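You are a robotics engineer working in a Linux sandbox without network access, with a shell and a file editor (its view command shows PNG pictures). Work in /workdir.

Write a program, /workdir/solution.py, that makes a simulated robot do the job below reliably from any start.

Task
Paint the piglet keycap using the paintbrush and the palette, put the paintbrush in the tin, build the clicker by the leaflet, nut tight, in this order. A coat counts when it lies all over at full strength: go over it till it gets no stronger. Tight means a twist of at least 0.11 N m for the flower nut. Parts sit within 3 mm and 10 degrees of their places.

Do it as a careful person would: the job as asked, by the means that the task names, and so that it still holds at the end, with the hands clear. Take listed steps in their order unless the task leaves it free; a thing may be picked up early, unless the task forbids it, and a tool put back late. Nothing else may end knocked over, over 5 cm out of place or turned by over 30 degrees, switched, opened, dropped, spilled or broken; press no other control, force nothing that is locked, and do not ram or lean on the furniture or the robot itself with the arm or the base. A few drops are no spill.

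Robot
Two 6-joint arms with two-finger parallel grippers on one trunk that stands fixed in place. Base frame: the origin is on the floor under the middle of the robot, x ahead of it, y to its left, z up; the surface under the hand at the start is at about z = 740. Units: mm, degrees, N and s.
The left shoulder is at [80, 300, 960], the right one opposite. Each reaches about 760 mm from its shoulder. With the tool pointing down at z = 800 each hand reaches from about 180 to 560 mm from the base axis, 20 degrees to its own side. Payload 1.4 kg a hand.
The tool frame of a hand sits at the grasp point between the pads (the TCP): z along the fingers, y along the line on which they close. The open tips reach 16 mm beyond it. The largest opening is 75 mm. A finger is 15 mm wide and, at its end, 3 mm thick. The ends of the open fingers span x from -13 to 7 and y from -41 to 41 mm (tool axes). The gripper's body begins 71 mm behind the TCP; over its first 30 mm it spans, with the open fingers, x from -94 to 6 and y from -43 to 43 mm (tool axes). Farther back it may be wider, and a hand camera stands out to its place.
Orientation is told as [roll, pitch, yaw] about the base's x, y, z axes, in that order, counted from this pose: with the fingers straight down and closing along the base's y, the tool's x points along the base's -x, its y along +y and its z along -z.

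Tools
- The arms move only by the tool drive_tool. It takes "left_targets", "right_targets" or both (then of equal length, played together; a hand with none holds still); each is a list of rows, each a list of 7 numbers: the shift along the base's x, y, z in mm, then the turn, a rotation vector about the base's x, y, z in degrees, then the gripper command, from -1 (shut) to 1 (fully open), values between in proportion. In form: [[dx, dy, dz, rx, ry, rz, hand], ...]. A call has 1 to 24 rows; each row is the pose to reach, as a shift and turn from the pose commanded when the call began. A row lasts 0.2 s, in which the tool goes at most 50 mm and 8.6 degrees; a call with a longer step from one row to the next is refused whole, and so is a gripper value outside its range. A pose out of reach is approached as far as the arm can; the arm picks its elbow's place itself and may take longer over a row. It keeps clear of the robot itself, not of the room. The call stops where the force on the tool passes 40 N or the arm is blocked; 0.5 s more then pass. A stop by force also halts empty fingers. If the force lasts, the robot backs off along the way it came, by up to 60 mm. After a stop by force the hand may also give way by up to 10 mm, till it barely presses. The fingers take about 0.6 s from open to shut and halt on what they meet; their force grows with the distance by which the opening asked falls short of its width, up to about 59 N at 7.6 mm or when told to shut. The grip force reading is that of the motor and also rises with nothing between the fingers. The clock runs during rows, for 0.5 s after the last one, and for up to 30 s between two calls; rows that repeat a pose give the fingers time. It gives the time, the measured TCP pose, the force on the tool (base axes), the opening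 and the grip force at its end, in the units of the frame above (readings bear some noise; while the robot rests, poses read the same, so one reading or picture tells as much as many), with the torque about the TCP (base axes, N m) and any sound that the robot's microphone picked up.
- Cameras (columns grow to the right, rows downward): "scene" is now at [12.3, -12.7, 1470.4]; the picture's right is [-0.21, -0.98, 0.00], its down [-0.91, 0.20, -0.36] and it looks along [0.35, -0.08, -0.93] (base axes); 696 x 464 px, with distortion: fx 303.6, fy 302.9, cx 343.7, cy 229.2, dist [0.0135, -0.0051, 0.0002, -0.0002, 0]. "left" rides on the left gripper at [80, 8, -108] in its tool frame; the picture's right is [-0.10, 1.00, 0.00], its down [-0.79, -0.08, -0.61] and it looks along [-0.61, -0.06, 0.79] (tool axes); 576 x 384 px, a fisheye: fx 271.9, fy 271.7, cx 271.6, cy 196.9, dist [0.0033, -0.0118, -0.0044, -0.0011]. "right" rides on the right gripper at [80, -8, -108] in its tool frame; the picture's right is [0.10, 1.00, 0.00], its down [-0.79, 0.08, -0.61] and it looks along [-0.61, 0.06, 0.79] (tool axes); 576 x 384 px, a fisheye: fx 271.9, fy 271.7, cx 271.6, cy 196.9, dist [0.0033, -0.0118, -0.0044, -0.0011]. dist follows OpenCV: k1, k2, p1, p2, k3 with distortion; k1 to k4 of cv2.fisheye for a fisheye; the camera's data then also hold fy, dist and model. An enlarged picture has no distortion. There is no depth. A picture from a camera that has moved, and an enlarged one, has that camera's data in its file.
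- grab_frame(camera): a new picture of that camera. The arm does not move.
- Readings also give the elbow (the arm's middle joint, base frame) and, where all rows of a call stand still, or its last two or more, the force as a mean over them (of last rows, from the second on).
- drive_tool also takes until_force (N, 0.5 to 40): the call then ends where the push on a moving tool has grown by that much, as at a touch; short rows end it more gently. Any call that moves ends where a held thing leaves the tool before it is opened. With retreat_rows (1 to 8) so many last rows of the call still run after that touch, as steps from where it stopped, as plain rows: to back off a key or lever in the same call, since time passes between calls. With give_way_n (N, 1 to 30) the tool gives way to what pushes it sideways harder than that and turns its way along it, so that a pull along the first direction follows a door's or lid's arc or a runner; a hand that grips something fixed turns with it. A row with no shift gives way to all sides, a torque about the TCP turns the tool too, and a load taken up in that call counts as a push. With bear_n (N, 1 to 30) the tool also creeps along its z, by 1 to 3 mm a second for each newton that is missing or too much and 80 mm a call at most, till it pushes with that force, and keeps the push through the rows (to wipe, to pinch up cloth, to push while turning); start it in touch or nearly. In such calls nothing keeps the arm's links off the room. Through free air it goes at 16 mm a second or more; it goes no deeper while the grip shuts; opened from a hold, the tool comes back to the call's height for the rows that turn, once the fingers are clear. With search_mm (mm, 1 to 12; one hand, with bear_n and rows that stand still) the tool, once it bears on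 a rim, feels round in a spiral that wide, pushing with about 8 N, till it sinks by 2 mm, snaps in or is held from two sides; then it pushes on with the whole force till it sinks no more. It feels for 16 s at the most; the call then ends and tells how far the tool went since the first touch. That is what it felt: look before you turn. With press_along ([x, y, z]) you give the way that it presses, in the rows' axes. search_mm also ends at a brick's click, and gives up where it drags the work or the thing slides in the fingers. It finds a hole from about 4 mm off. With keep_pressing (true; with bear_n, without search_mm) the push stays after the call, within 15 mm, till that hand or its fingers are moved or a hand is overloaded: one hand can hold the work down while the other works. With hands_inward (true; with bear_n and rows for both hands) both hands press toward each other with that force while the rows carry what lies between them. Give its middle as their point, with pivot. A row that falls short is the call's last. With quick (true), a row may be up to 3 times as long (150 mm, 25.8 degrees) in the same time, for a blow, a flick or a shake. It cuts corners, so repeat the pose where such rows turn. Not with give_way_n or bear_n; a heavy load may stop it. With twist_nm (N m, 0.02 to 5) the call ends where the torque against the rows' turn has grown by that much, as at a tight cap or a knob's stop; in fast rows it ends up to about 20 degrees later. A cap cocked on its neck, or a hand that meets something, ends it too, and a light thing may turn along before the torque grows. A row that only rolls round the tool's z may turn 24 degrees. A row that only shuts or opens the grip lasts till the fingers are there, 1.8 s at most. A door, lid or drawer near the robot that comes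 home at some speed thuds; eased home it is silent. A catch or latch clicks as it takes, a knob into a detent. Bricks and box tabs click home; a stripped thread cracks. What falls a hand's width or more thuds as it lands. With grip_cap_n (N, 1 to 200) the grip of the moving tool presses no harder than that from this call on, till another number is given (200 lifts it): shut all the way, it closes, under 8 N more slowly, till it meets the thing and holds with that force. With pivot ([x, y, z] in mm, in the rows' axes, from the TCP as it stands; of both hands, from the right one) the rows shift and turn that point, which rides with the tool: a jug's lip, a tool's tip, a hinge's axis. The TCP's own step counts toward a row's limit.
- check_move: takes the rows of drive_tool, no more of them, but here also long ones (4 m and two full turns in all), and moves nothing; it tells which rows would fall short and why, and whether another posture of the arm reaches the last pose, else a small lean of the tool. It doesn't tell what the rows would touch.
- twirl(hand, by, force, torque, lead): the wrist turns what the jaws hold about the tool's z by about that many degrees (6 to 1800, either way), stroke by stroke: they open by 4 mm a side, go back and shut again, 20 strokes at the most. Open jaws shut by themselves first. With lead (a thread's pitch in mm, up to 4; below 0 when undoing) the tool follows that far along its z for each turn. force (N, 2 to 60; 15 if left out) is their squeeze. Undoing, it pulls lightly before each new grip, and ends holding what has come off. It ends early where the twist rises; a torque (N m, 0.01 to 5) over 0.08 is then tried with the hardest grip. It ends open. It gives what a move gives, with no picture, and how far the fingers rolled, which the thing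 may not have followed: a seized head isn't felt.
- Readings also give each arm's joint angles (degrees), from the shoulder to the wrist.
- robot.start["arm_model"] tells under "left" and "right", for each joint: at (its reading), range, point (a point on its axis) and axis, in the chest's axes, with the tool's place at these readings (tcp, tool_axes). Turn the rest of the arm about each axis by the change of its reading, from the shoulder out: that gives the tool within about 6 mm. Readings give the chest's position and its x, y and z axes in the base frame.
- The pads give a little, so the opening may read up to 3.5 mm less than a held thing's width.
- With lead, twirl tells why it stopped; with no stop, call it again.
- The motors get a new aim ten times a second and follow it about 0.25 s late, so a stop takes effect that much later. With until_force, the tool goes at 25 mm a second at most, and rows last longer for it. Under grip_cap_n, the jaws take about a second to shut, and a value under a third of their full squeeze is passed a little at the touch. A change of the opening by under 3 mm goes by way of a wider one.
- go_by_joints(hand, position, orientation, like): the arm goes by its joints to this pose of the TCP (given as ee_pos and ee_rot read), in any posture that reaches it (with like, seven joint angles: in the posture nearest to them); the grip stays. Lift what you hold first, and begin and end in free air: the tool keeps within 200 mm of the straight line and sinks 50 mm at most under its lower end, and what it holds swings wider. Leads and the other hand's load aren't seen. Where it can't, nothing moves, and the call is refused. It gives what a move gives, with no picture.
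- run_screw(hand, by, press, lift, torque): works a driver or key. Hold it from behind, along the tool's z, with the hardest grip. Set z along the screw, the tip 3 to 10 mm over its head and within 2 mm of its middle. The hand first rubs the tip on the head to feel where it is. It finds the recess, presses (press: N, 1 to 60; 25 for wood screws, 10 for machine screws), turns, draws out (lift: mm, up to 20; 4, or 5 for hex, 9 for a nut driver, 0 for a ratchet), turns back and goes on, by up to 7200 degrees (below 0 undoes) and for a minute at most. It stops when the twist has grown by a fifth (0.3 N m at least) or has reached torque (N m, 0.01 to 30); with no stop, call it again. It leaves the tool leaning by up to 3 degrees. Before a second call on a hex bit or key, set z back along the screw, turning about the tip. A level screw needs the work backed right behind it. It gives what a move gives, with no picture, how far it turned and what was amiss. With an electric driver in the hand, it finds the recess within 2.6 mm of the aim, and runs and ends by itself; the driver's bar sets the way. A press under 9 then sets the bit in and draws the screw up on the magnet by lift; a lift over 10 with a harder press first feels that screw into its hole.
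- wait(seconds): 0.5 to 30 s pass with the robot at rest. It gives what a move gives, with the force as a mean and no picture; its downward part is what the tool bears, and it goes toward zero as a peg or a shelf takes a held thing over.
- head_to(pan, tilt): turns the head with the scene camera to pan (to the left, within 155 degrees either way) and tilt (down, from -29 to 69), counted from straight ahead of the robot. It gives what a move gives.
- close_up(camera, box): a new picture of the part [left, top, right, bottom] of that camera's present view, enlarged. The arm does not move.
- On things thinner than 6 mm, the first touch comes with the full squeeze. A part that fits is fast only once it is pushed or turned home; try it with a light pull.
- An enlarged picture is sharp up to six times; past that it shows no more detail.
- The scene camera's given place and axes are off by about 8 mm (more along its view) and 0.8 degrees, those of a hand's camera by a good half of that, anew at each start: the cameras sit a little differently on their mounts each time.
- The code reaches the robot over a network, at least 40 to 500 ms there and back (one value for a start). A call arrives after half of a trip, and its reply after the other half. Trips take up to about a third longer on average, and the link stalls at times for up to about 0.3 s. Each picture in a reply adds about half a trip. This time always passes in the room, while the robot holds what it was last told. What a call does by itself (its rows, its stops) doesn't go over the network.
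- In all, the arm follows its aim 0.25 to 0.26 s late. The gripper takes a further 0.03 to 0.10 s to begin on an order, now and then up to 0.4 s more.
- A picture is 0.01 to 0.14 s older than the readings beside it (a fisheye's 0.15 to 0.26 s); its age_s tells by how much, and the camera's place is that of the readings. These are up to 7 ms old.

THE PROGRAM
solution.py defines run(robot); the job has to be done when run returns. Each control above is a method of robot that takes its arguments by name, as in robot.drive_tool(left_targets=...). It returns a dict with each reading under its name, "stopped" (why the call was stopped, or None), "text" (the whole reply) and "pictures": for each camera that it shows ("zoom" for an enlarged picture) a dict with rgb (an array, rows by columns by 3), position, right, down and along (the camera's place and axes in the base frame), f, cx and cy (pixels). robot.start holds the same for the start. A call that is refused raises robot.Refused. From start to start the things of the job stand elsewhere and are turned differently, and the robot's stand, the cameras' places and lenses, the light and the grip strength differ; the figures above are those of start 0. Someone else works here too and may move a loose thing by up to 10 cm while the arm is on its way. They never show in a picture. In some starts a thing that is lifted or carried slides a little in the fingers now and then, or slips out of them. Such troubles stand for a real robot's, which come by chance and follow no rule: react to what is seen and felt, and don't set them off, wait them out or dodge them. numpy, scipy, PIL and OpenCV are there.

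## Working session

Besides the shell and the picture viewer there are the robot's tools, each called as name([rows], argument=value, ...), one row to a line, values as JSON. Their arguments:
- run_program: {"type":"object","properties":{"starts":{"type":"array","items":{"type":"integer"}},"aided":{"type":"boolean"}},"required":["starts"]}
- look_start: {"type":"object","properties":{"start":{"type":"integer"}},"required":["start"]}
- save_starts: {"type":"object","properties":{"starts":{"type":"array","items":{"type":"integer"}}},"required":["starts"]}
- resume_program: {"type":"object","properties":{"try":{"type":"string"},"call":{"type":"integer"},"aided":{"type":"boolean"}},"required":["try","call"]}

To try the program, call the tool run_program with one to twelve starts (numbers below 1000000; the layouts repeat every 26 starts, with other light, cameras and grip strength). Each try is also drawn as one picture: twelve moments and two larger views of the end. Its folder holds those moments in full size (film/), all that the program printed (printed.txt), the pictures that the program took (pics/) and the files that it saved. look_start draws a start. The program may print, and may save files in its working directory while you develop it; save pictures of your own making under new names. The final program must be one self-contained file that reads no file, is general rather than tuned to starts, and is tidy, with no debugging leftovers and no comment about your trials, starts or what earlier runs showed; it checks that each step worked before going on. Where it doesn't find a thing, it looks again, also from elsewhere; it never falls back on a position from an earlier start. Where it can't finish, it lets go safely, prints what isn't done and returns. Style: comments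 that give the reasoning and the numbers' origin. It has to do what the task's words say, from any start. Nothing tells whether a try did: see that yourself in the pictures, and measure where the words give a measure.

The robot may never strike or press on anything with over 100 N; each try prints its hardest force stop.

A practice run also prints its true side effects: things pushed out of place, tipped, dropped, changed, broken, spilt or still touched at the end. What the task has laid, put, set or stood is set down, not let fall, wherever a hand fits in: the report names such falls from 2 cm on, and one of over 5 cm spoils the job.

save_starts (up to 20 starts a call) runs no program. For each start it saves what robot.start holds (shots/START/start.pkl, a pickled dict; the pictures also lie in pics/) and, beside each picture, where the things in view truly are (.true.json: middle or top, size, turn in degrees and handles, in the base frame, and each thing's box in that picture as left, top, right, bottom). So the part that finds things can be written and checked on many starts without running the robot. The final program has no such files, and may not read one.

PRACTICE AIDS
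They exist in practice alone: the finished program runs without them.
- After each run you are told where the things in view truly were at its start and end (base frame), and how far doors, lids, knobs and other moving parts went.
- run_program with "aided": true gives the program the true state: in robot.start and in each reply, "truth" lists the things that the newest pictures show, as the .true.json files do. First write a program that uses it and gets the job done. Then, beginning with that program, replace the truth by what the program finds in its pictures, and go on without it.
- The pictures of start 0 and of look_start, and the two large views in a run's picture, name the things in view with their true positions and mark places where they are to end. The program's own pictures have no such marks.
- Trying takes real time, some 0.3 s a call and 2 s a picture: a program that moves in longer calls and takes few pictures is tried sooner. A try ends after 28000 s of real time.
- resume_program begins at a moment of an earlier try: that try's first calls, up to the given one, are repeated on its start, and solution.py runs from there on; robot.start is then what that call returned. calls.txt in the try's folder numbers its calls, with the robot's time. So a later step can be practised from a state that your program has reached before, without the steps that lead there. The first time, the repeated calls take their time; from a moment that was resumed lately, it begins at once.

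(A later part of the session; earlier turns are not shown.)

View /workdir/view/ov0.png

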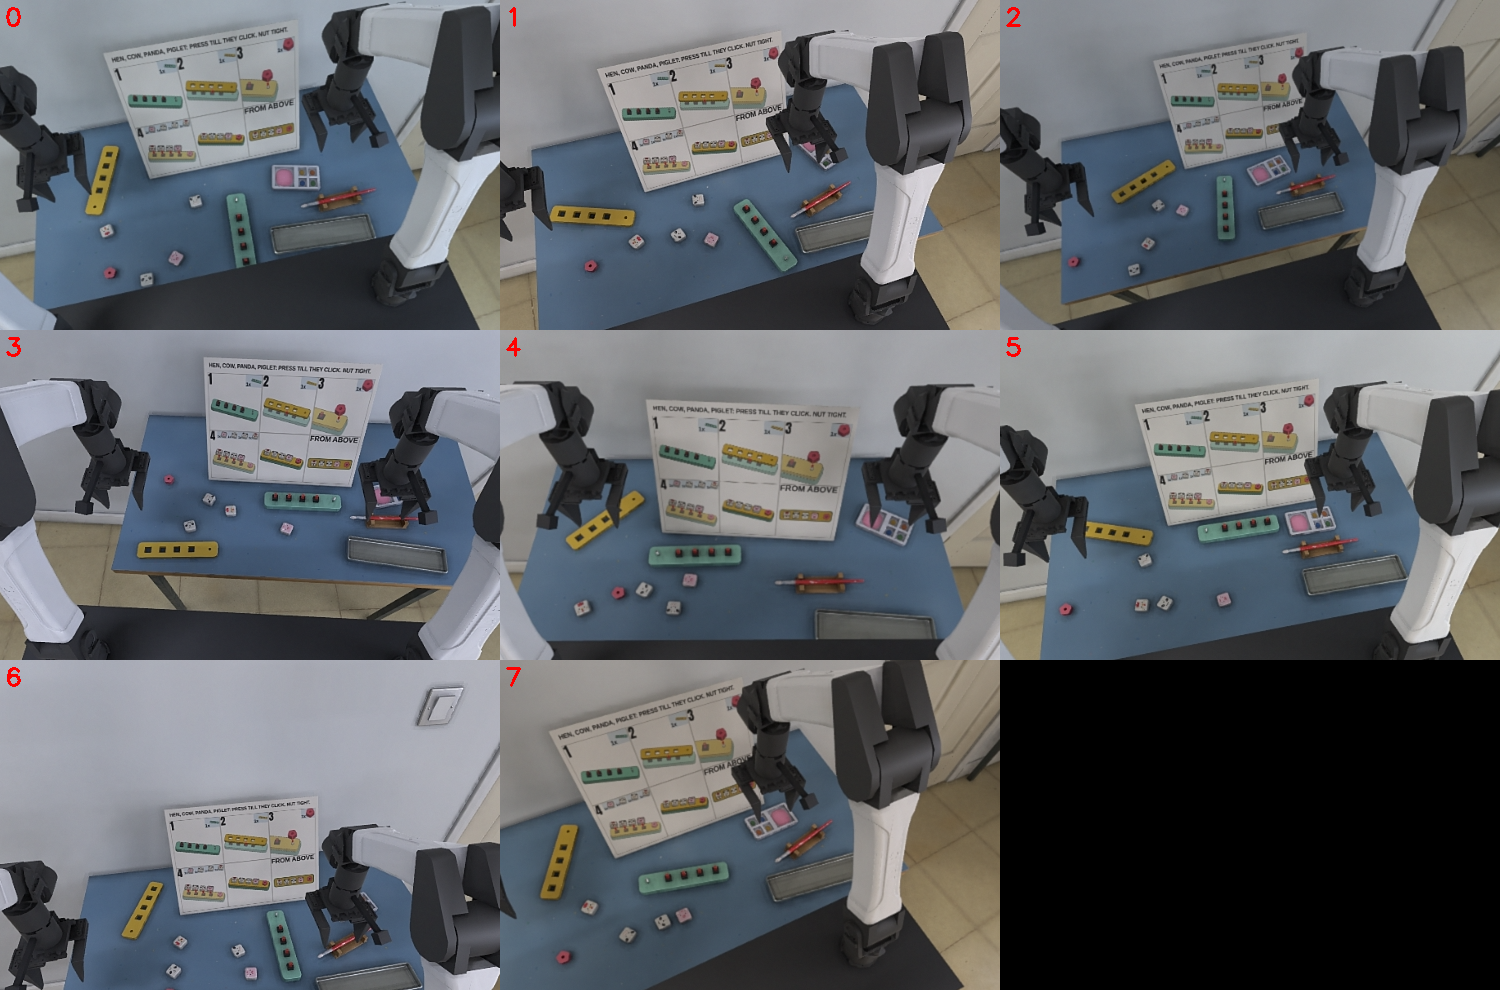

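View /workdir/view/ov8.png

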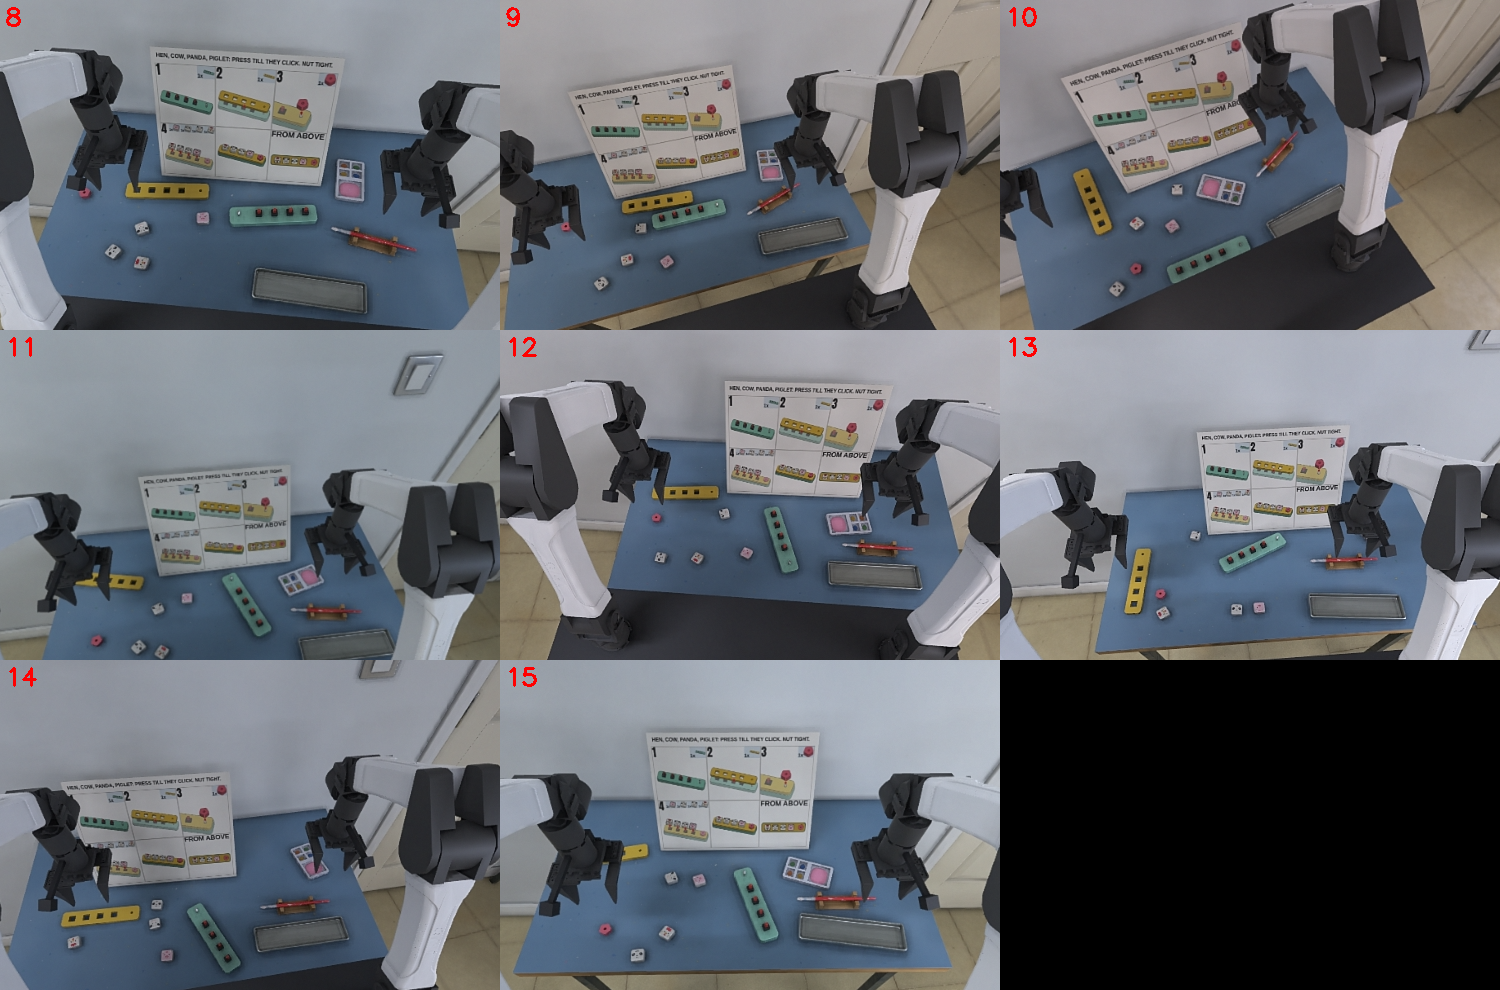

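View /workdir/view/ov16.png

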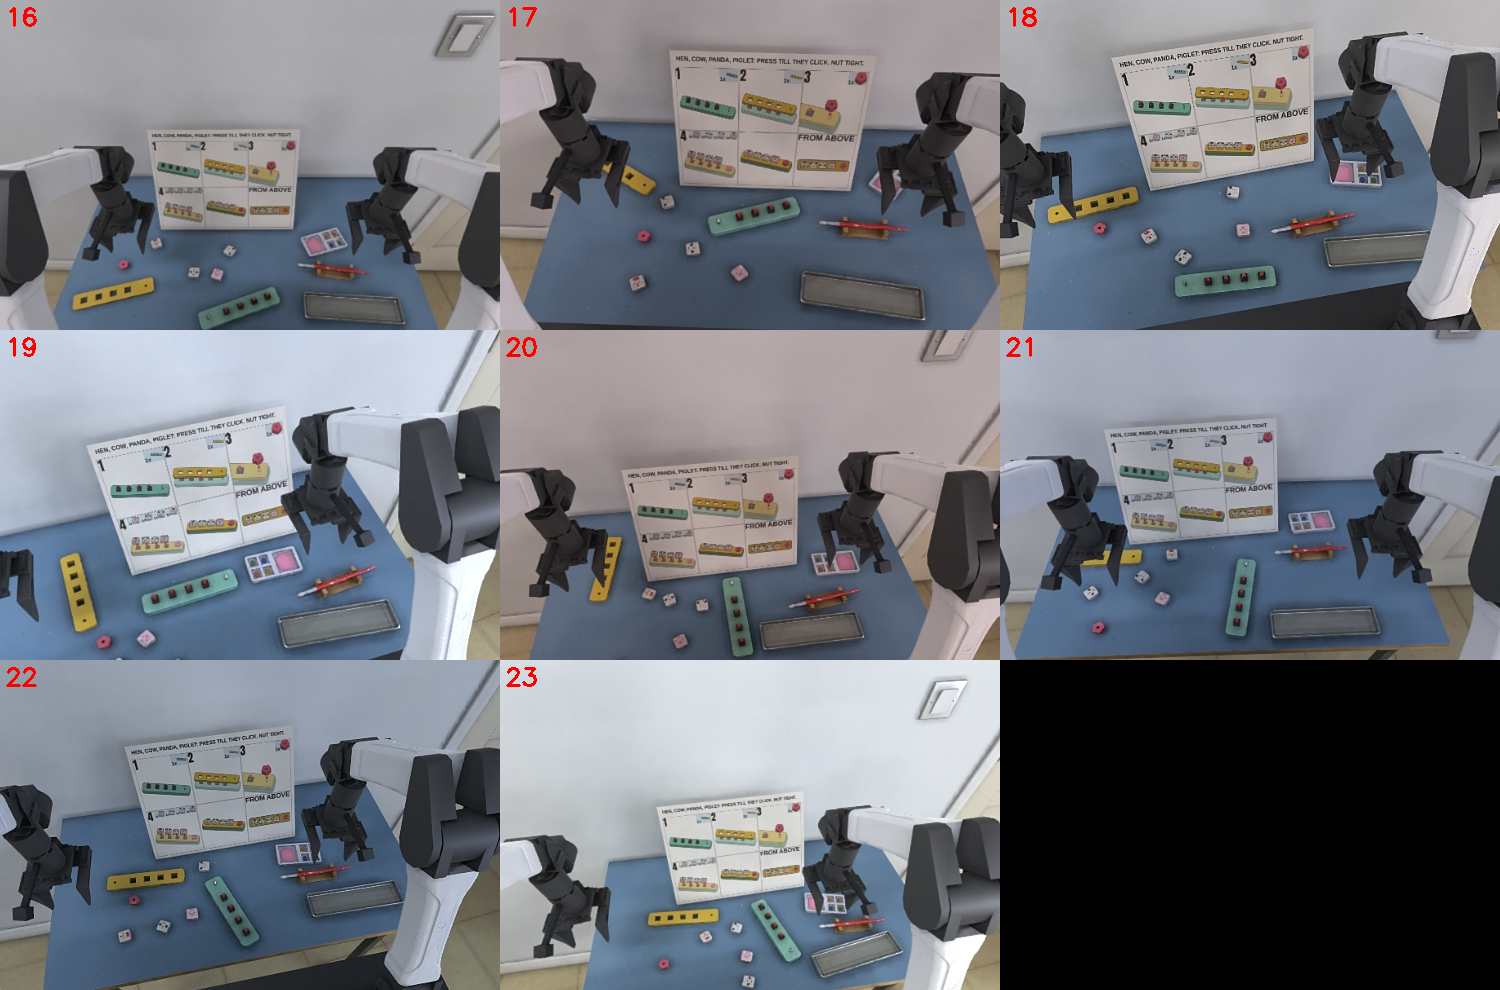

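```bash
cd /workdir; cat > solution.py <<'E'
import numpy as np, cv2, pickle
def run(robot):
    st=robot.start
    print(st.keys())
    T={t['name']:t for t in st['truth']} if isinstance(st['truth'],list) else st['truth']
    print(st['truth'])
    boxes={'leaf':[290,20,510,165],'l1':[305,35,400,100],'l2':[385,35,480,100],'l3':[305,95,400,160],'l4':[385,95,480,160],
      'base':[355,150,450,190],'caps':[260,140,400,210],'cover':[230,200,325,240],'brush':[440,170,530,205],'tin':[440,200,555,250]}
    for k,b in boxes.items():
        r=robot.close_up(camera='scene',box=b)
        print(k,r['text'])
        p=r['pictures']['zoom']
        print({a:(b.shape if a=='rgb' else b) for a,b in p.items()}, list(r['pictures']))
        cv2.imwrite(f'z_{k}.png',p['rgb'][:,:,::-1])
E
```

```text
(no output)
```

run_program(starts=[3], aided=true)

```text
start 3: the program ran to its end; ended at 3 s after 10 calls; force stops 0; side effects: none; picture: runs/003_start3/film.png
truly, at the start (base frame, mm): paintbrush middle [467.0, -361.0, 762.0], turned 2.0 degrees; piglet keycap middle [428.0, -91.0, 747.0], turned -21.0 degrees; palette middle [560.0, -393.0, 745.0], turned -75.0 degrees; tin top [363.0, -374.0, 744.0], turned -96.0 degrees; clicker base middle [518.0, -135.0, 759.0], turned -90.0 degrees; clicker cover middle [351.0, 198.0, 744.0], turned -86.0 degrees; flower nut middle [577.0, 255.0, 747.0], turned 70.0 degrees; hen keycap middle [478.0, 66.0, 747.0], turned 9.0 degrees; cow keycap middle [514.0, 130.0, 747.0], turned 158.0 degrees; panda keycap middle [423.0, 174.0, 747.0], turned -71.0 degrees; tin middle [363.0, -374.0, 749.0], turned -96.0 degrees; brush rest middle [468.0, -366.0, 752.0], turned -88.0 degrees; fourth switch stem middle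 [518.0, -171.0, 774.0], slid to -0.0 (shut 0.0, open 3.0); third switch stem middle [518.0, -133.0, 774.0], slid to -0.0 (shut 0.0, open 3.0); second switch stem middle [518.0, -95.0, 774.0], slid to -0.0 (shut 0.0, open 3.0); first switch stem middle [518.0, -57.0, 774.0], slid to -0.0 (shut 0.0, open 3.0)
truly, at the end (base frame, mm): paintbrush middle [467.0, -361.0, 762.0], turned 2.0 degrees; piglet keycap middle [428.0, -91.0, 747.0], turned -21.0 degrees; palette middle [560.0, -393.0, 745.0], turned -75.0 degrees; tin top [363.0, -374.0, 744.0], turned -96.0 degrees; clicker base middle [518.0, -135.0, 759.0], turned -90.0 degrees; clicker cover middle [351.0, 198.0, 744.0], turned -86.0 degrees; flower nut middle [577.0, 255.0, 747.0], turned 70.0 degrees; hen keycap middle [478.0, 66.0, 747.0], turned 9.0 degrees; cow keycap middle [514.0, 130.0, 747.0], turned 158.0 degrees; panda keycap middle [423.0, 174.0, 747.0], turned -71.0 degrees; tin middle [363.0, -374.0, 749.0], turned -96.0 degrees; brush rest middle [468.0, -366.0, 752.0], turned -88.0 degrees; fourth switch stem middle [518.0, -171.0, 774.0], slid to -0.0 (shut 0.0, open 3.0); third switch stem middle [518.0, -133.0, 774.0], slid to -0.0 (shut 0.0, open 3.0); second switch stem middle [518.0, -95.0, 774.0], slid to -0.0 (shut 0.0, open 3.0); first switch stem middle [518.0, -57.0, 774.0], slid to -0.0 (shut 0.0, open 3.0)
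truly, parts that move: fourth switch stem slides from 0 (shut) to 3 (open) mm: -0 at the start, -0 to -0 on the way, -0 at the end; third switch stem slides from 0 (shut) to 3 (open) mm: -0 at the start, -0 to -0 on the way, -0 at the end; second switch stem slides from 0 (shut) to 3 (open) mm: -0 at the start, -0 to -0 on the way, -0 at the end; first switch stem slides from 0 (shut) to 3 (open) mm: -0 at the start, -0 to -0 on the way, -0 at the end
y of its own
{'position': array([  16.8,    2.7, 1472.7]), 'right': array([ 0.0421, -0.9991,  0.    ]), 'down': array([-0.9165, -0.0386, -0.3981]), 'along': array([ 0.3978,  0.0168, -0.9173]), 'f': 2113.5, 'cx': -279.3, 'cy': 1374.5, 'age_s': 0.098, 'rgb': (460, 696, 3)} ['zoom']
l3 7.08 times; it has an f, cx and cy of its own
{'position': array([  16.8,    2.7, 1472.7]), 'right': array([ 0.0421, -0.9991,  0.    ]), 'down': array([-0.9165, -0.0386, -0.3981]), 'along': array([ 0.3978,  0.0168, -0.9173]), 'f': 2110.8, 'cx': 285.5, 'cy': 950.6, 'age_s': 0.096, 'rgb': (460, 696, 3)} ['zoom']
l4 7.06 times; it has an f, cx and cy of its own
{'position': array([  16.8,    2.7, 1472.7]), 'right': array([ 0.0421, -0.9991,  0.    ]), 'down': array([-0.9165, -0.0386, -0.3981]), 'along': array([ 0.3978,  0.0168, -0.9173]), 'f': 2105.6, 'cx': -277.8, 'cy': 948.2, 'age_s': 0.094, 'rgb': (460, 696, 3)} ['zoom']
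base 7.34 times; it has an f, cx and cy of its own
{'position': array([  16.8,    2.7, 1472.7]), 'right': array([ 0.0421, -0.9991,  0.    ]), 'down': array([-0.9165, -0.0386, -0.3981]), 'along': array([ 0.3978,  0.0168, -0.9173]), 'f': 2187.1, 'cx': -82.7, 'cy': 664.9, 'age_s': 0.115, 'rgb': (460, 696, 3)} ['zoom']
caps 4.98 times; it has an f, cx and cy of its own
{'position': array([  16.8,    2.7, 1472.7]), 'right': array([ 0.0421, -0.9991,  0.    ]), 'down': array([-0.9165, -0.0386, -0.3981]), 'along': array([ 0.3978,  0.0168, -0.9173]), 'f': 1483.2, 'cx': 415.9, 'cy': 499.9, 'age_s': 0.113, 'rgb': (460, 696, 3)} ['zoom']
cover 7.34 times; it has an f, cx and cy of its own
{'position': array([  16.8,    2.7, 1472.7]), 'right': array([ 0.0421, -0.9991,  0.    ]), 'down': array([-0.9165, -0.0386, -0.3981]), 'along': array([ 0.3978,  0.0168, -0.9173]), 'f': 2189.0, 'cx': 833.0, 'cy': 297.5, 'age_s': 0.121, 'rgb': (460, 696, 3)} ['zoom']
brush 7.79 times; it has an f, cx and cy of its own
{'position': array([  16.8,    2.7, 1472.7]), 'right': array([ 0.0421, -0.9991,  0.    ]), 'down': array([-0.9165, -0.0386, -0.3981]), 'along': array([ 0.3978,  0.0168, -0.9173]), 'f': 2320.9, 'cx': -748.8, 'cy': 554.9, 'age_s': 0.109, 'rgb': (460, 696, 3)} ['zoom']
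tin 6.10 times; it has an f, cx and cy of its own
{'position': array([  16.8,    2.7, 1472.7]), 'right': array([ 0.0421, -0.9991,  0.    ]), 'down': array([-0.9165, -0.0386, -0.3981]), 'along': array([ 0.3978,  0.0168, -0.9173]), 'f': 1818.2, 'cx': -586.7, 'cy': 255.6, 'age_s': 0.098, 'rgb': (460, 696, 3)} ['zoom']
```

```bash
cd /workdir; ls -R runs/003_start3 | head -60; head -c 3000 runs/003_start3/printed.txt; cd runs/003_start3; python3 -c "
import cv2,numpy as np
f=lambda k:cv2.imread(f'z_{k}.png')
cv2.imwrite('/workdir/view/a.png',np.vstack([np.hstack([f('l1'),f('l2')]),np.hstack([f('l3'),f('l4')])]))
cv2.imwrite('/workdir/view/b.png',np.vstack([np.hstack([f('base'),f('caps')]),np.hstack([f('cover'),f('brush')]),np.hstack([f('tin'),f('leaf')])]))
"
```

```text
runs/003_start3:
calls.txt
film
film.png
pics
printed.txt
solution.py
z_base.png
z_brush.png
z_caps.png
z_cover.png
z_l1.png
z_l2.png
z_l3.png
z_l4.png
z_leaf.png
z_tin.png

runs/003_start3/film:
00_0s.png
01_0s.png
02_0s.png
03_0s.png
04_0s.png
05_0s.png
06_3s.png
07_3s.png
08_3s.png
09_3s.png
10_3s.png
11_3s.png

runs/003_start3/pics:
000_left.json
000_left.png
000_right.json
000_right.png
000_scene.json
000_scene.png
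001_zoom.json
001_zoom.png
002_zoom.json
002_zoom.png
003_zoom.json
003_zoom.png
004_zoom.json
004_zoom.png
005_zoom.json
005_zoom.png
006_zoom.json
006_zoom.png
007_zoom.json
007_zoom.png
008_zoom.json
008_zoom.png
009_zoom.json
009_zoom.png
010_zoom.json
010_zoom.png
dict_keys(['stopped', 'text', 'clock', 'left_ee_pos', 'left_ee_rot', 'left_force', 'left_ft_torque', 'left_grip_width', 'left_finger_force', 'left_joint angles', 'left_elbow', 'right_ee_pos', 'right_ee_rot', 'right_force', 'right_ft_torque', 'right_grip_width', 'right_finger_force', 'right_joint angles', 'right_elbow', 'chest position', 'chest axes', 'head pan, tilt', 'truth', 'pictures', 'arm_model'])
[{'name': 'paintbrush', 'centre': [467.0, -361.0, 762.0], 'size': [9.0, 9.0, 200.0], 'yaw': 2.0, 'tilt': 90, 'foot_top_z': [757.0, 768.0]}, {'name': 'piglet keycap', 'centre': [428.0, -91.0, 747.0], 'size': [29.0, 29.0, 14.0], 'yaw': -21.0, 'tilt': 0, 'foot_top_z': [740.0, 754.0]}, {'name': 'palette', 'centre': [560.0, -393.0, 745.0], 'size': [126.0, 72.0, 10.0], 'yaw': -75.0, 'tilt': 0, 'foot_top_z': [740.0, 750.0]}, {'name': 'tin', 'top': [363.0, -374.0, 744.0], 'size': [242.0, 62.0], 'yaw': -96.0}, {'name': 'clicker base', 'centre': [518.0, -135.0, 759.0], 'size': [215.0, 48.0, 38.0], 'yaw': -90.0, 'tilt': 0, 'foot_top_z': [740.0, 778.0]}, {'name': 'clicker cover', 'centre': [351.0, 198.0, 744.0], 'size': [211.0, 44.0, 9.0], 'yaw': -86.0, 'tilt': 0, 'foot_top_z': [740.0, 749.0]}, {'name': 'flower nut', 'centre': [577.0, 255.0, 747.0], 'size': [27.0, 27.0, 14.0], 'yaw': 70.0, 'tilt': 0, 'foot_top_z': [740.0, 754.0]}, {'name': 'hen keycap', 'centre': [478.0, 66.0, 747.0], 'size': [29.0, 29.0, 14.0], 'yaw': 9.0, 'tilt': 0, 'foot_top_z': [740.0, 754.0]}, {'name': 'cow keycap', 'centre': [514.0, 130.0, 747.0],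 'size': [29.0, 29.0, 14.0], 'yaw': 158.0, 'tilt': 0, 'foot_top_z': [740.0, 754.0]}, {'name': 'panda keycap', 'centre': [423.0, 174.0, 747.0], 'size': [29.0, 29.0, 14.0], 'yaw': -71.0, 'tilt': 0, 'foot_top_z': [740.0, 754.0]}, {'name': 'tin', 'centre': [363.0, -374.0, 749.0], 'size': [250.0, 70.0, 18.0], 'yaw': -96.0, 'tilt': 0, 'foot_top_z': [740.0, 758.0]}, {'name': 'brush rest', 'centre': [468.0, -366.0, 752.0], 'size': [110.0, 40.0, 24.0], 'yaw': -88.0, 'tilt': 0, 'foot_top_z': [740.0, 764.0]}, {'name': 'fourth switch stem', 'centre': [518.0, -171.0, 774.0], 'moves': 'slides', 'axis': [0.0, 0.0, -1.0], 'now': -0.0, 'shut_open': [0.0, 3.0]}, {'name': 'third switch stem', 'centre': [518.0, -133.0, 774.0], 'moves': 'slides', 'axis': [0.0, 0.0, -1.0], 'now': -0.0, 'shut_open': [0.0, 3.0]}, {'name': 'second switch stem', 'centre': [518.0, -95.0, 774.0], 'moves': 'slides', 'axis': [0.0, 0.0, -1.0], 'now': -0.0, 'shut_open': [0.0, 3.0]}, {'name': 'first switch stem', 'centre': [518.0, -57.0, 774.0], 'moves': 'slides', 'axis': [0.0, 0.0, -1.0], 'now': -0.0, 'shut_open': [0.0, 3.0]}]
leaf 3.17 times; it has an f, cx and cy of its own
{'position': array([  16.8,    2.7, 1472.7]), 'right': array([ 0.0421, -0.9991,  0.    ]), 'down': array([-0.9165, -0.0386, -0.3981]), 'along': array([ 0.3978,  0.0168, -0.9173]), 'f': 946.0, 'cx': 170.2, 'cy': 662.8, 'age_s': 0.102, 'rgb': (460, 696, 3)} ['zoom']
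l1 7.12 times; it has an f, cx and cy of its own
{'positi
```

View /workdir/view/a.png

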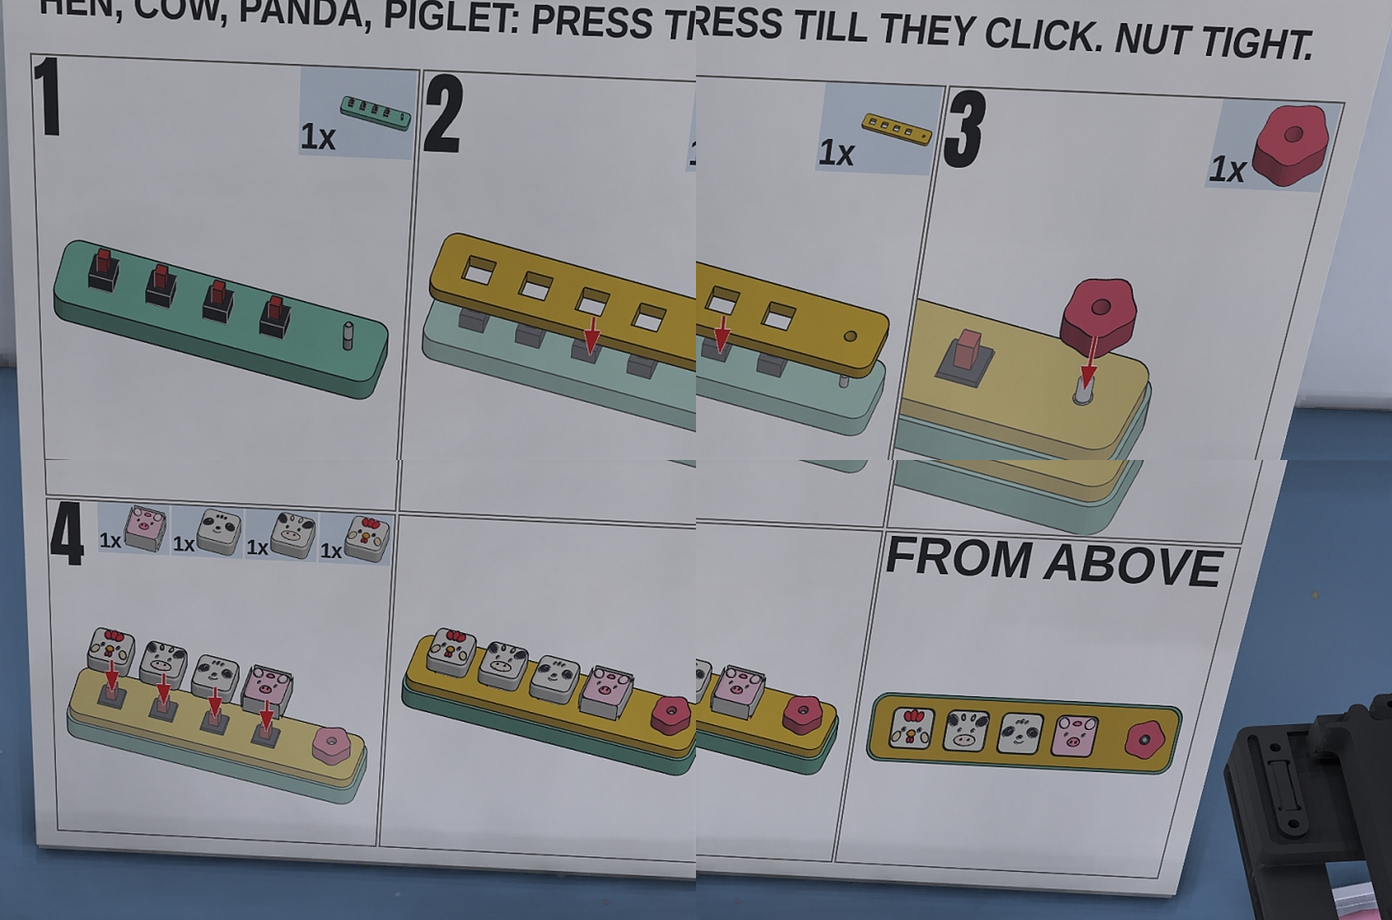

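View /workdir/view/b.png

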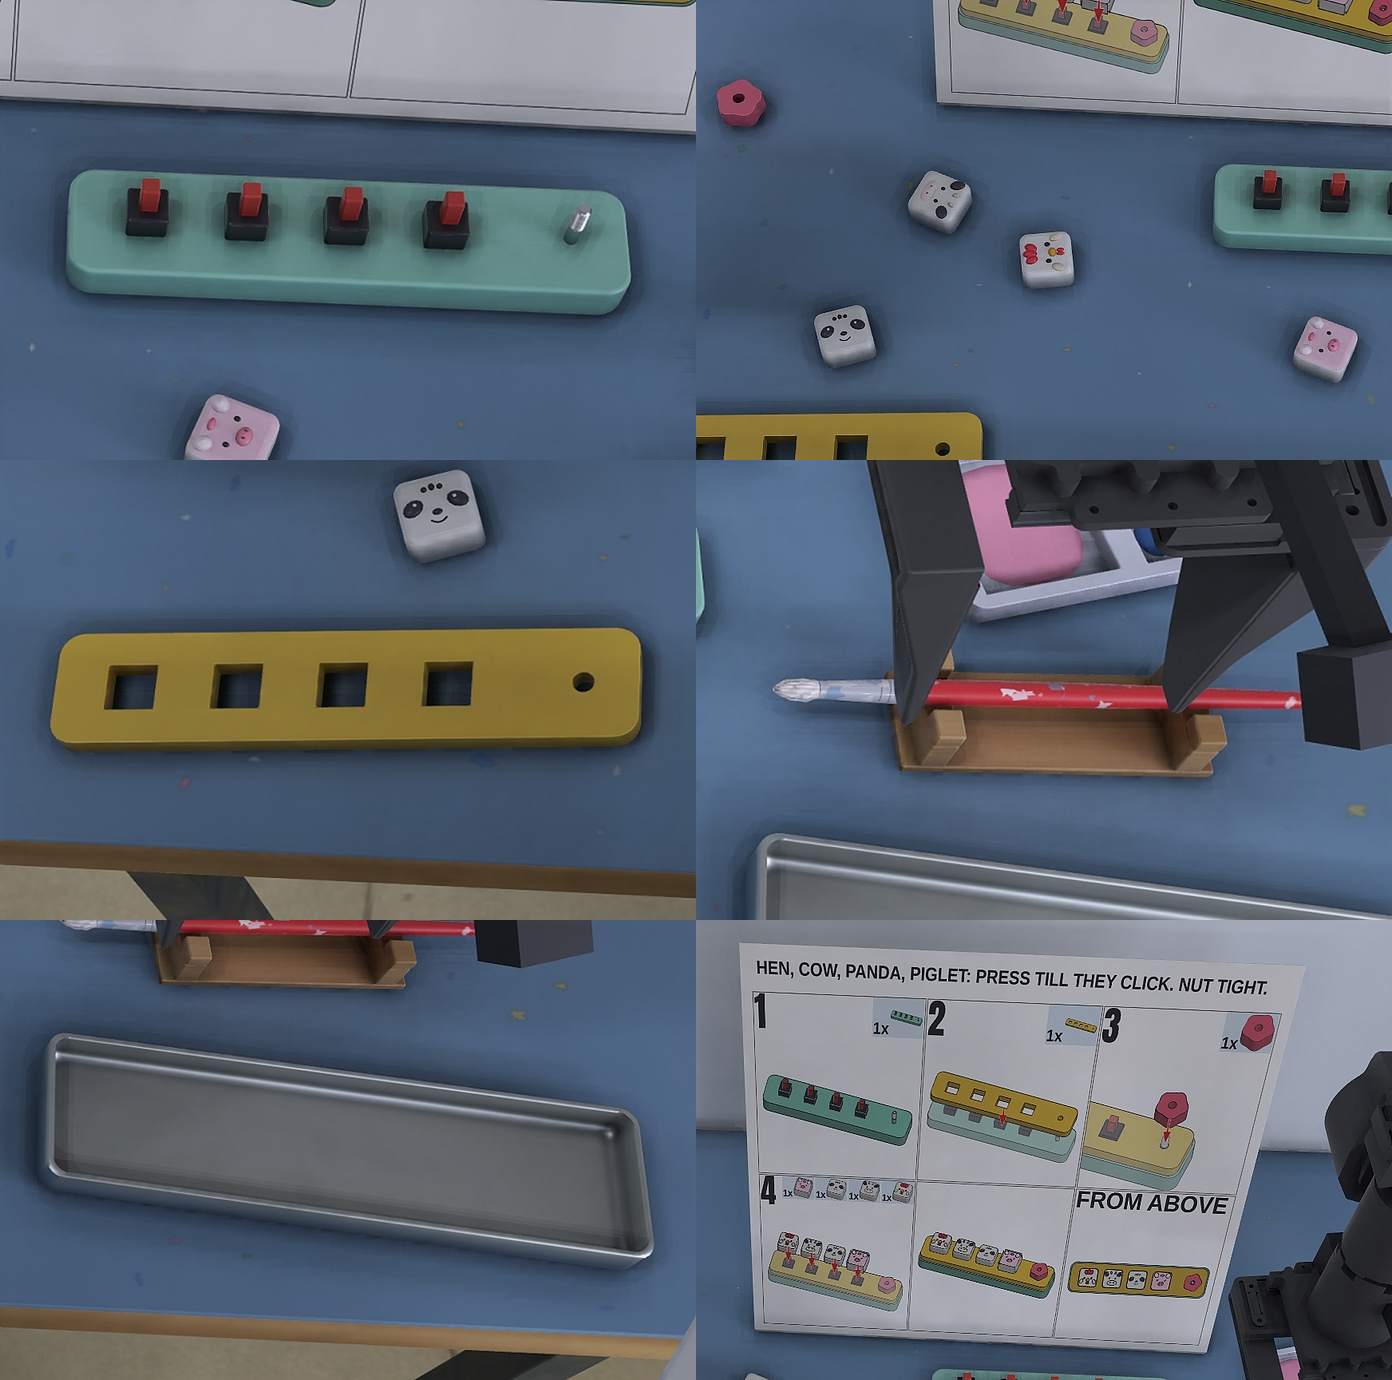

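```bash
cd /workdir
cat > solution.py <<'E'
import numpy as np, cv2, pickle, time
from scipy.spatial.transform import Rotation as Rot
LOG=[]
def run(robot):
    def call(name,**k):
        t=time.time()
        r=getattr(robot,name)(**k)
        LOG.append((name,k,{a:b for a,b in r.items() if a!='pictures'},{c:{a:b for a,b in p.items() if a!='rgb'} for c,p in r.get('pictures',{}).items()}))
        print(name,'real %.1f'%(time.time()-t),'clock',r.get('clock'),list(r.get('pictures',{})),r.get('left_ee_pos'),r.get('left_ee_rot'),r.get('left_force'),r.get('left_joint angles'),r['stopped'])
        return r
    print([a for a in dir(robot) if not a.startswith('_')])
    def mv(d,n=None,hold=0,g=1):
        d=np.array(d,float)
        n=n or int(max(1,np.ceil(max(np.linalg.norm(d[:3])/40,np.linalg.norm(d[3:])/8))))
        rows=[list(d*(i+1)/n)+[g] for i in range(n)]+[list(d)+[g]]*hold
        print('cmd',d)
        return call('drive_tool',left_targets=[[float(x) for x in r] for r in rows])
    r=mv([0,0,0,0,0,0]); print(r['text']); print(r.keys())
    r=call('check_move',left_targets=[[0,-100,-50,0,0,0,1],[300,-100,-50,0,0,0,1]]); print(r['text'],r.keys())
    r=mv([0,-150,-40,0,0,0]); print(r['text'])
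    r=call('wait',seconds=0.5); print(r['text'])
    r=call('wait',seconds=2)
    for i in range(5): mv([1,0,0,0,0,0])
    for i in range(7): mv([-1,0,0,0,0,0])
    for i in range(5): mv([0,1.5,0,0,0,0])
    for i in range(4): mv([0,0,-1.5,0,0,0])
    for i in range(6): mv([0,0,1.5,0,0,0])
    r=call('head_to',pan=0,tilt=62); print(r['text'])
    r=call('grab_frame',camera='left'); print(r['text'])
    r=call('close_up',camera='left',box=[200,100,392,228]); print(r['text'],r['pictures']['zoom']['rgb'].shape)
    pickle.dump(LOG,open('log.pkl','wb'))
E
```

```text
(no output)
```

run_program(starts=[3], aided=true)

```text
start 3: the program ran to its end; ended at 33 s after 35 calls; force stops 0; side effects: none; picture: runs/004_start3/film.png
truly, at the start (base frame, mm): paintbrush middle [467.0, -361.0, 762.0], turned 2.0 degrees; piglet keycap middle [428.0, -91.0, 747.0], turned -21.0 degrees; palette middle [560.0, -393.0, 745.0], turned -75.0 degrees; tin top [363.0, -374.0, 744.0], turned -96.0 degrees; clicker base middle [518.0, -135.0, 759.0], turned -90.0 degrees; clicker cover middle [351.0, 198.0, 744.0], turned -86.0 degrees; flower nut middle [577.0, 255.0, 747.0], turned 70.0 degrees; hen keycap middle [478.0, 66.0, 747.0], turned 9.0 degrees; cow keycap middle [514.0, 130.0, 747.0], turned 158.0 degrees; panda keycap middle [423.0, 174.0, 747.0], turned -71.0 degrees; tin middle [363.0, -374.0, 749.0], turned -96.0 degrees; brush rest middle [468.0, -366.0, 752.0], turned -88.0 degrees; fourth switch stem middle [518.0, -171.0, 774.0], slid to -0.0 (shut 0.0, open 3.0); third switch stem middle [518.0, -133.0, 774.0], slid to -0.0 (shut 0.0, open 3.0); second switch stem middle [518.0, -95.0, 774.0], slid to -0.0 (shut 0.0, open 3.0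); first switch stem middle [518.0, -57.0, 774.0], slid to -0.0 (shut 0.0, open 3.0)
truly, at the end (base frame, mm): paintbrush middle [467.0, -361.0, 762.0], turned 2.0 degrees; piglet keycap middle [428.0, -91.0, 747.0], turned -21.0 degrees; palette middle [560.0, -393.0, 745.0], turned -75.0 degrees; tin top [363.0, -374.0, 744.0], turned -96.0 degrees; clicker base middle [518.0, -135.0, 759.0], turned -90.0 degrees; clicker cover middle [351.0, 198.0, 744.0], turned -86.0 degrees; flower nut middle [577.0, 255.0, 747.0], turned 70.0 degrees; hen keycap middle [478.0, 66.0, 747.0], turned 9.0 degrees; cow keycap middle [514.0, 130.0, 747.0], turned 158.0 degrees; panda keycap middle [423.0, 174.0, 747.0], turned -71.0 degrees; tin middle [363.0, -374.0, 749.0], turned -96.0 degrees; brush rest middle [468.0, -366.0, 752.0], turned -88.0 degrees; fourth switch stem middle [518.0, -171.0, 774.0], slid to -0.0 (shut 0.0, open 3.0); third switch stem middle [518.0, -133.0, 774.0], slid to -0.0 (shut 0.0, open 3.0); first switch stem middle [518.0, -57.0, 774.0], slid to -0.0 (shut 0.0, open 3.0); second switch stem middle [518.0, -95.0, 774.0], slid to -0.0 (shut 0.0, open 3.0)
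truly, parts that move: fourth switch stem slides from 0 (shut) to 3 (open) mm: -0 at the start, -0 to -0 on the way, -0 at the end; third switch stem slides from 0 (shut) to 3 (open) mm: -0 at the start, -0 to -0 on the way, -0 at the end; second switch stem slides from 0 (shut) to 3 (open) mm: -0 at the start, -0 to -0 on the way, -0 at the end; first switch stem slides from 0 (shut) to 3 (open) mm: -0 at the start, -0 to -0 on the way, -0 at the end
drive_tool real 0.5 clock 23.9 [] [395.1, 157.9, 839.1] [0.3, 0.5, 0.0] [-0.8, 0.0, -0.4] [20.6, 35.6, 0.0, 90.4, 54.5, 90.1, 20.6] None
cmd [ 0.   0.  -1.5  0.   0.   0. ]
drive_tool real 0.3 clock 24.8 [] [396.1, 157.9, 839.0] [0.2, 0.3, 0.1] [0.4, -0.1, 0.7] [20.5, 35.6, 0.0, 90.4, 54.3, 90.1, 20.6] None
cmd [ 0.   0.  -1.5  0.   0.   0. ]
drive_tool real 0.3 clock 25.7 [] [395.9, 158.6, 837.9] [0.2, 0.3, 0.1] [0.7, -0.3, 0.3] [20.4, 35.6, 0.0, 90.7, 54.0, 90.1, 20.5] None
cmd [0.  0.  1.5 0.  0.  0. ]
drive_tool real 0.3 clock 26.6 [] [395.6, 158.5, 838.1] [0.2, 0.3, 0.1] [-0.9, 0.3, -0.4] [20.5, 35.6, 0.0, 90.7, 54.1, 90.1, 20.5] None
cmd [0.  0.  1.5 0.  0.  0. ]
drive_tool real 0.3 clock 27.6 [] [395.3, 158.8, 838.1] [0.2, 0.4, 0.1] [-0.1, 0.3, -0.7] [20.5, 35.6, 0.0, 90.7, 54.2, 90.1, 20.5] None
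cmd [0.  0.  1.5 0.  0.  0. ]
drive_tool real 0.2 clock 28.4 [] [394.2, 159.0, 838.4] [0.3, 0.6, 0.1] [0.2, 0.7, 0.0] [20.5, 35.6, 0.0, 90.7, 54.5, 90.1, 20.5] None
cmd [0.  0.  1.5 0.  0.  0. ]
drive_tool real 0.5 clock 29.4 [] [393.7, 159.6, 839.2] [0.4, 0.7, 0.1] [0.7, -0.4, -0.8] [20.4, 35.5, 0.0, 90.7, 54.7, 90.1, 20.5] None
cmd [0.  0.  1.5 0.  0.  0. ]
drive_tool real 0.3 clock 30.3 [] [394.1, 159.2, 840.6] [0.4, 0.8, 0.1] [-0.5, 0.7, -1.0] [20.5, 35.5, 0.0, 90.3, 55.1, 90.1, 20.5] None
cmd [0.  0.  1.5 0.  0.  0. ]
drive_tool real 0.3 clock 31.2 [] [393.7, 159.1, 841.8] [0.4, 0.8, 0.0] [0.2, 0.3, -1.2] [20.5, 35.3, 0.0, 90.2, 55.3, 90.1, 20.5] None
head_to real 0.3 clock 32.4 [] [393.8, 159.1, 841.8] [0.4, 0.8, 0.0] [-1.0, -0.2, -1.5] [20.5, 35.3, 0.0, 90.2, 55.3, 90.1, 20.5] None
clock: 32.4
left_ee_pos: [393.8, 159.1, 841.8]
left_ee_rot: [0.4, 0.8, 0.0]
left_force: [-1.0, -0.2, -1.5]
left_ft_torque: [-0.04, -0.01, 0.0]
left_grip_width: 75.0
left_finger_force: 0.1
left_joint angles: [20.5, 35.3, 0.0, 90.2, 55.3, 90.1, 20.5]
left_elbow: [224.2, 243.4, 1173.2]
right_ee_pos: [397.5, -297.9, 882.3]
right_ee_rot: [0.2, 0.2, 0.4]
right_force: [-0.1, 0.4, 0.0]
right_ft_torque: [0.01, -0.03, -0.01]
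right_grip_width: 75.1
right_finger_force: 0.0
right_joint angles: [0.3, 27.2, 0.0, 93.2, 59.7, 89.8, -0.1]
right_elbow: [201.6, -299.9, 1197.8]
chest position: [-0.1, 0.0, 959.9]
chest axes: [[1.0, 0.0, 0.0], [0.0, 1.0, 0.0], [0.0, 0.0, 1.0]]
head pan, tilt: [0.1, 62.1]
grab_frame real 0.7 clock None ['left'] None None None None None
taken
close_up real 0.7 clock None ['zoom'] None None None None None
2.71 times; it has an f, cx and cy of its own (576, 576, 3)
```

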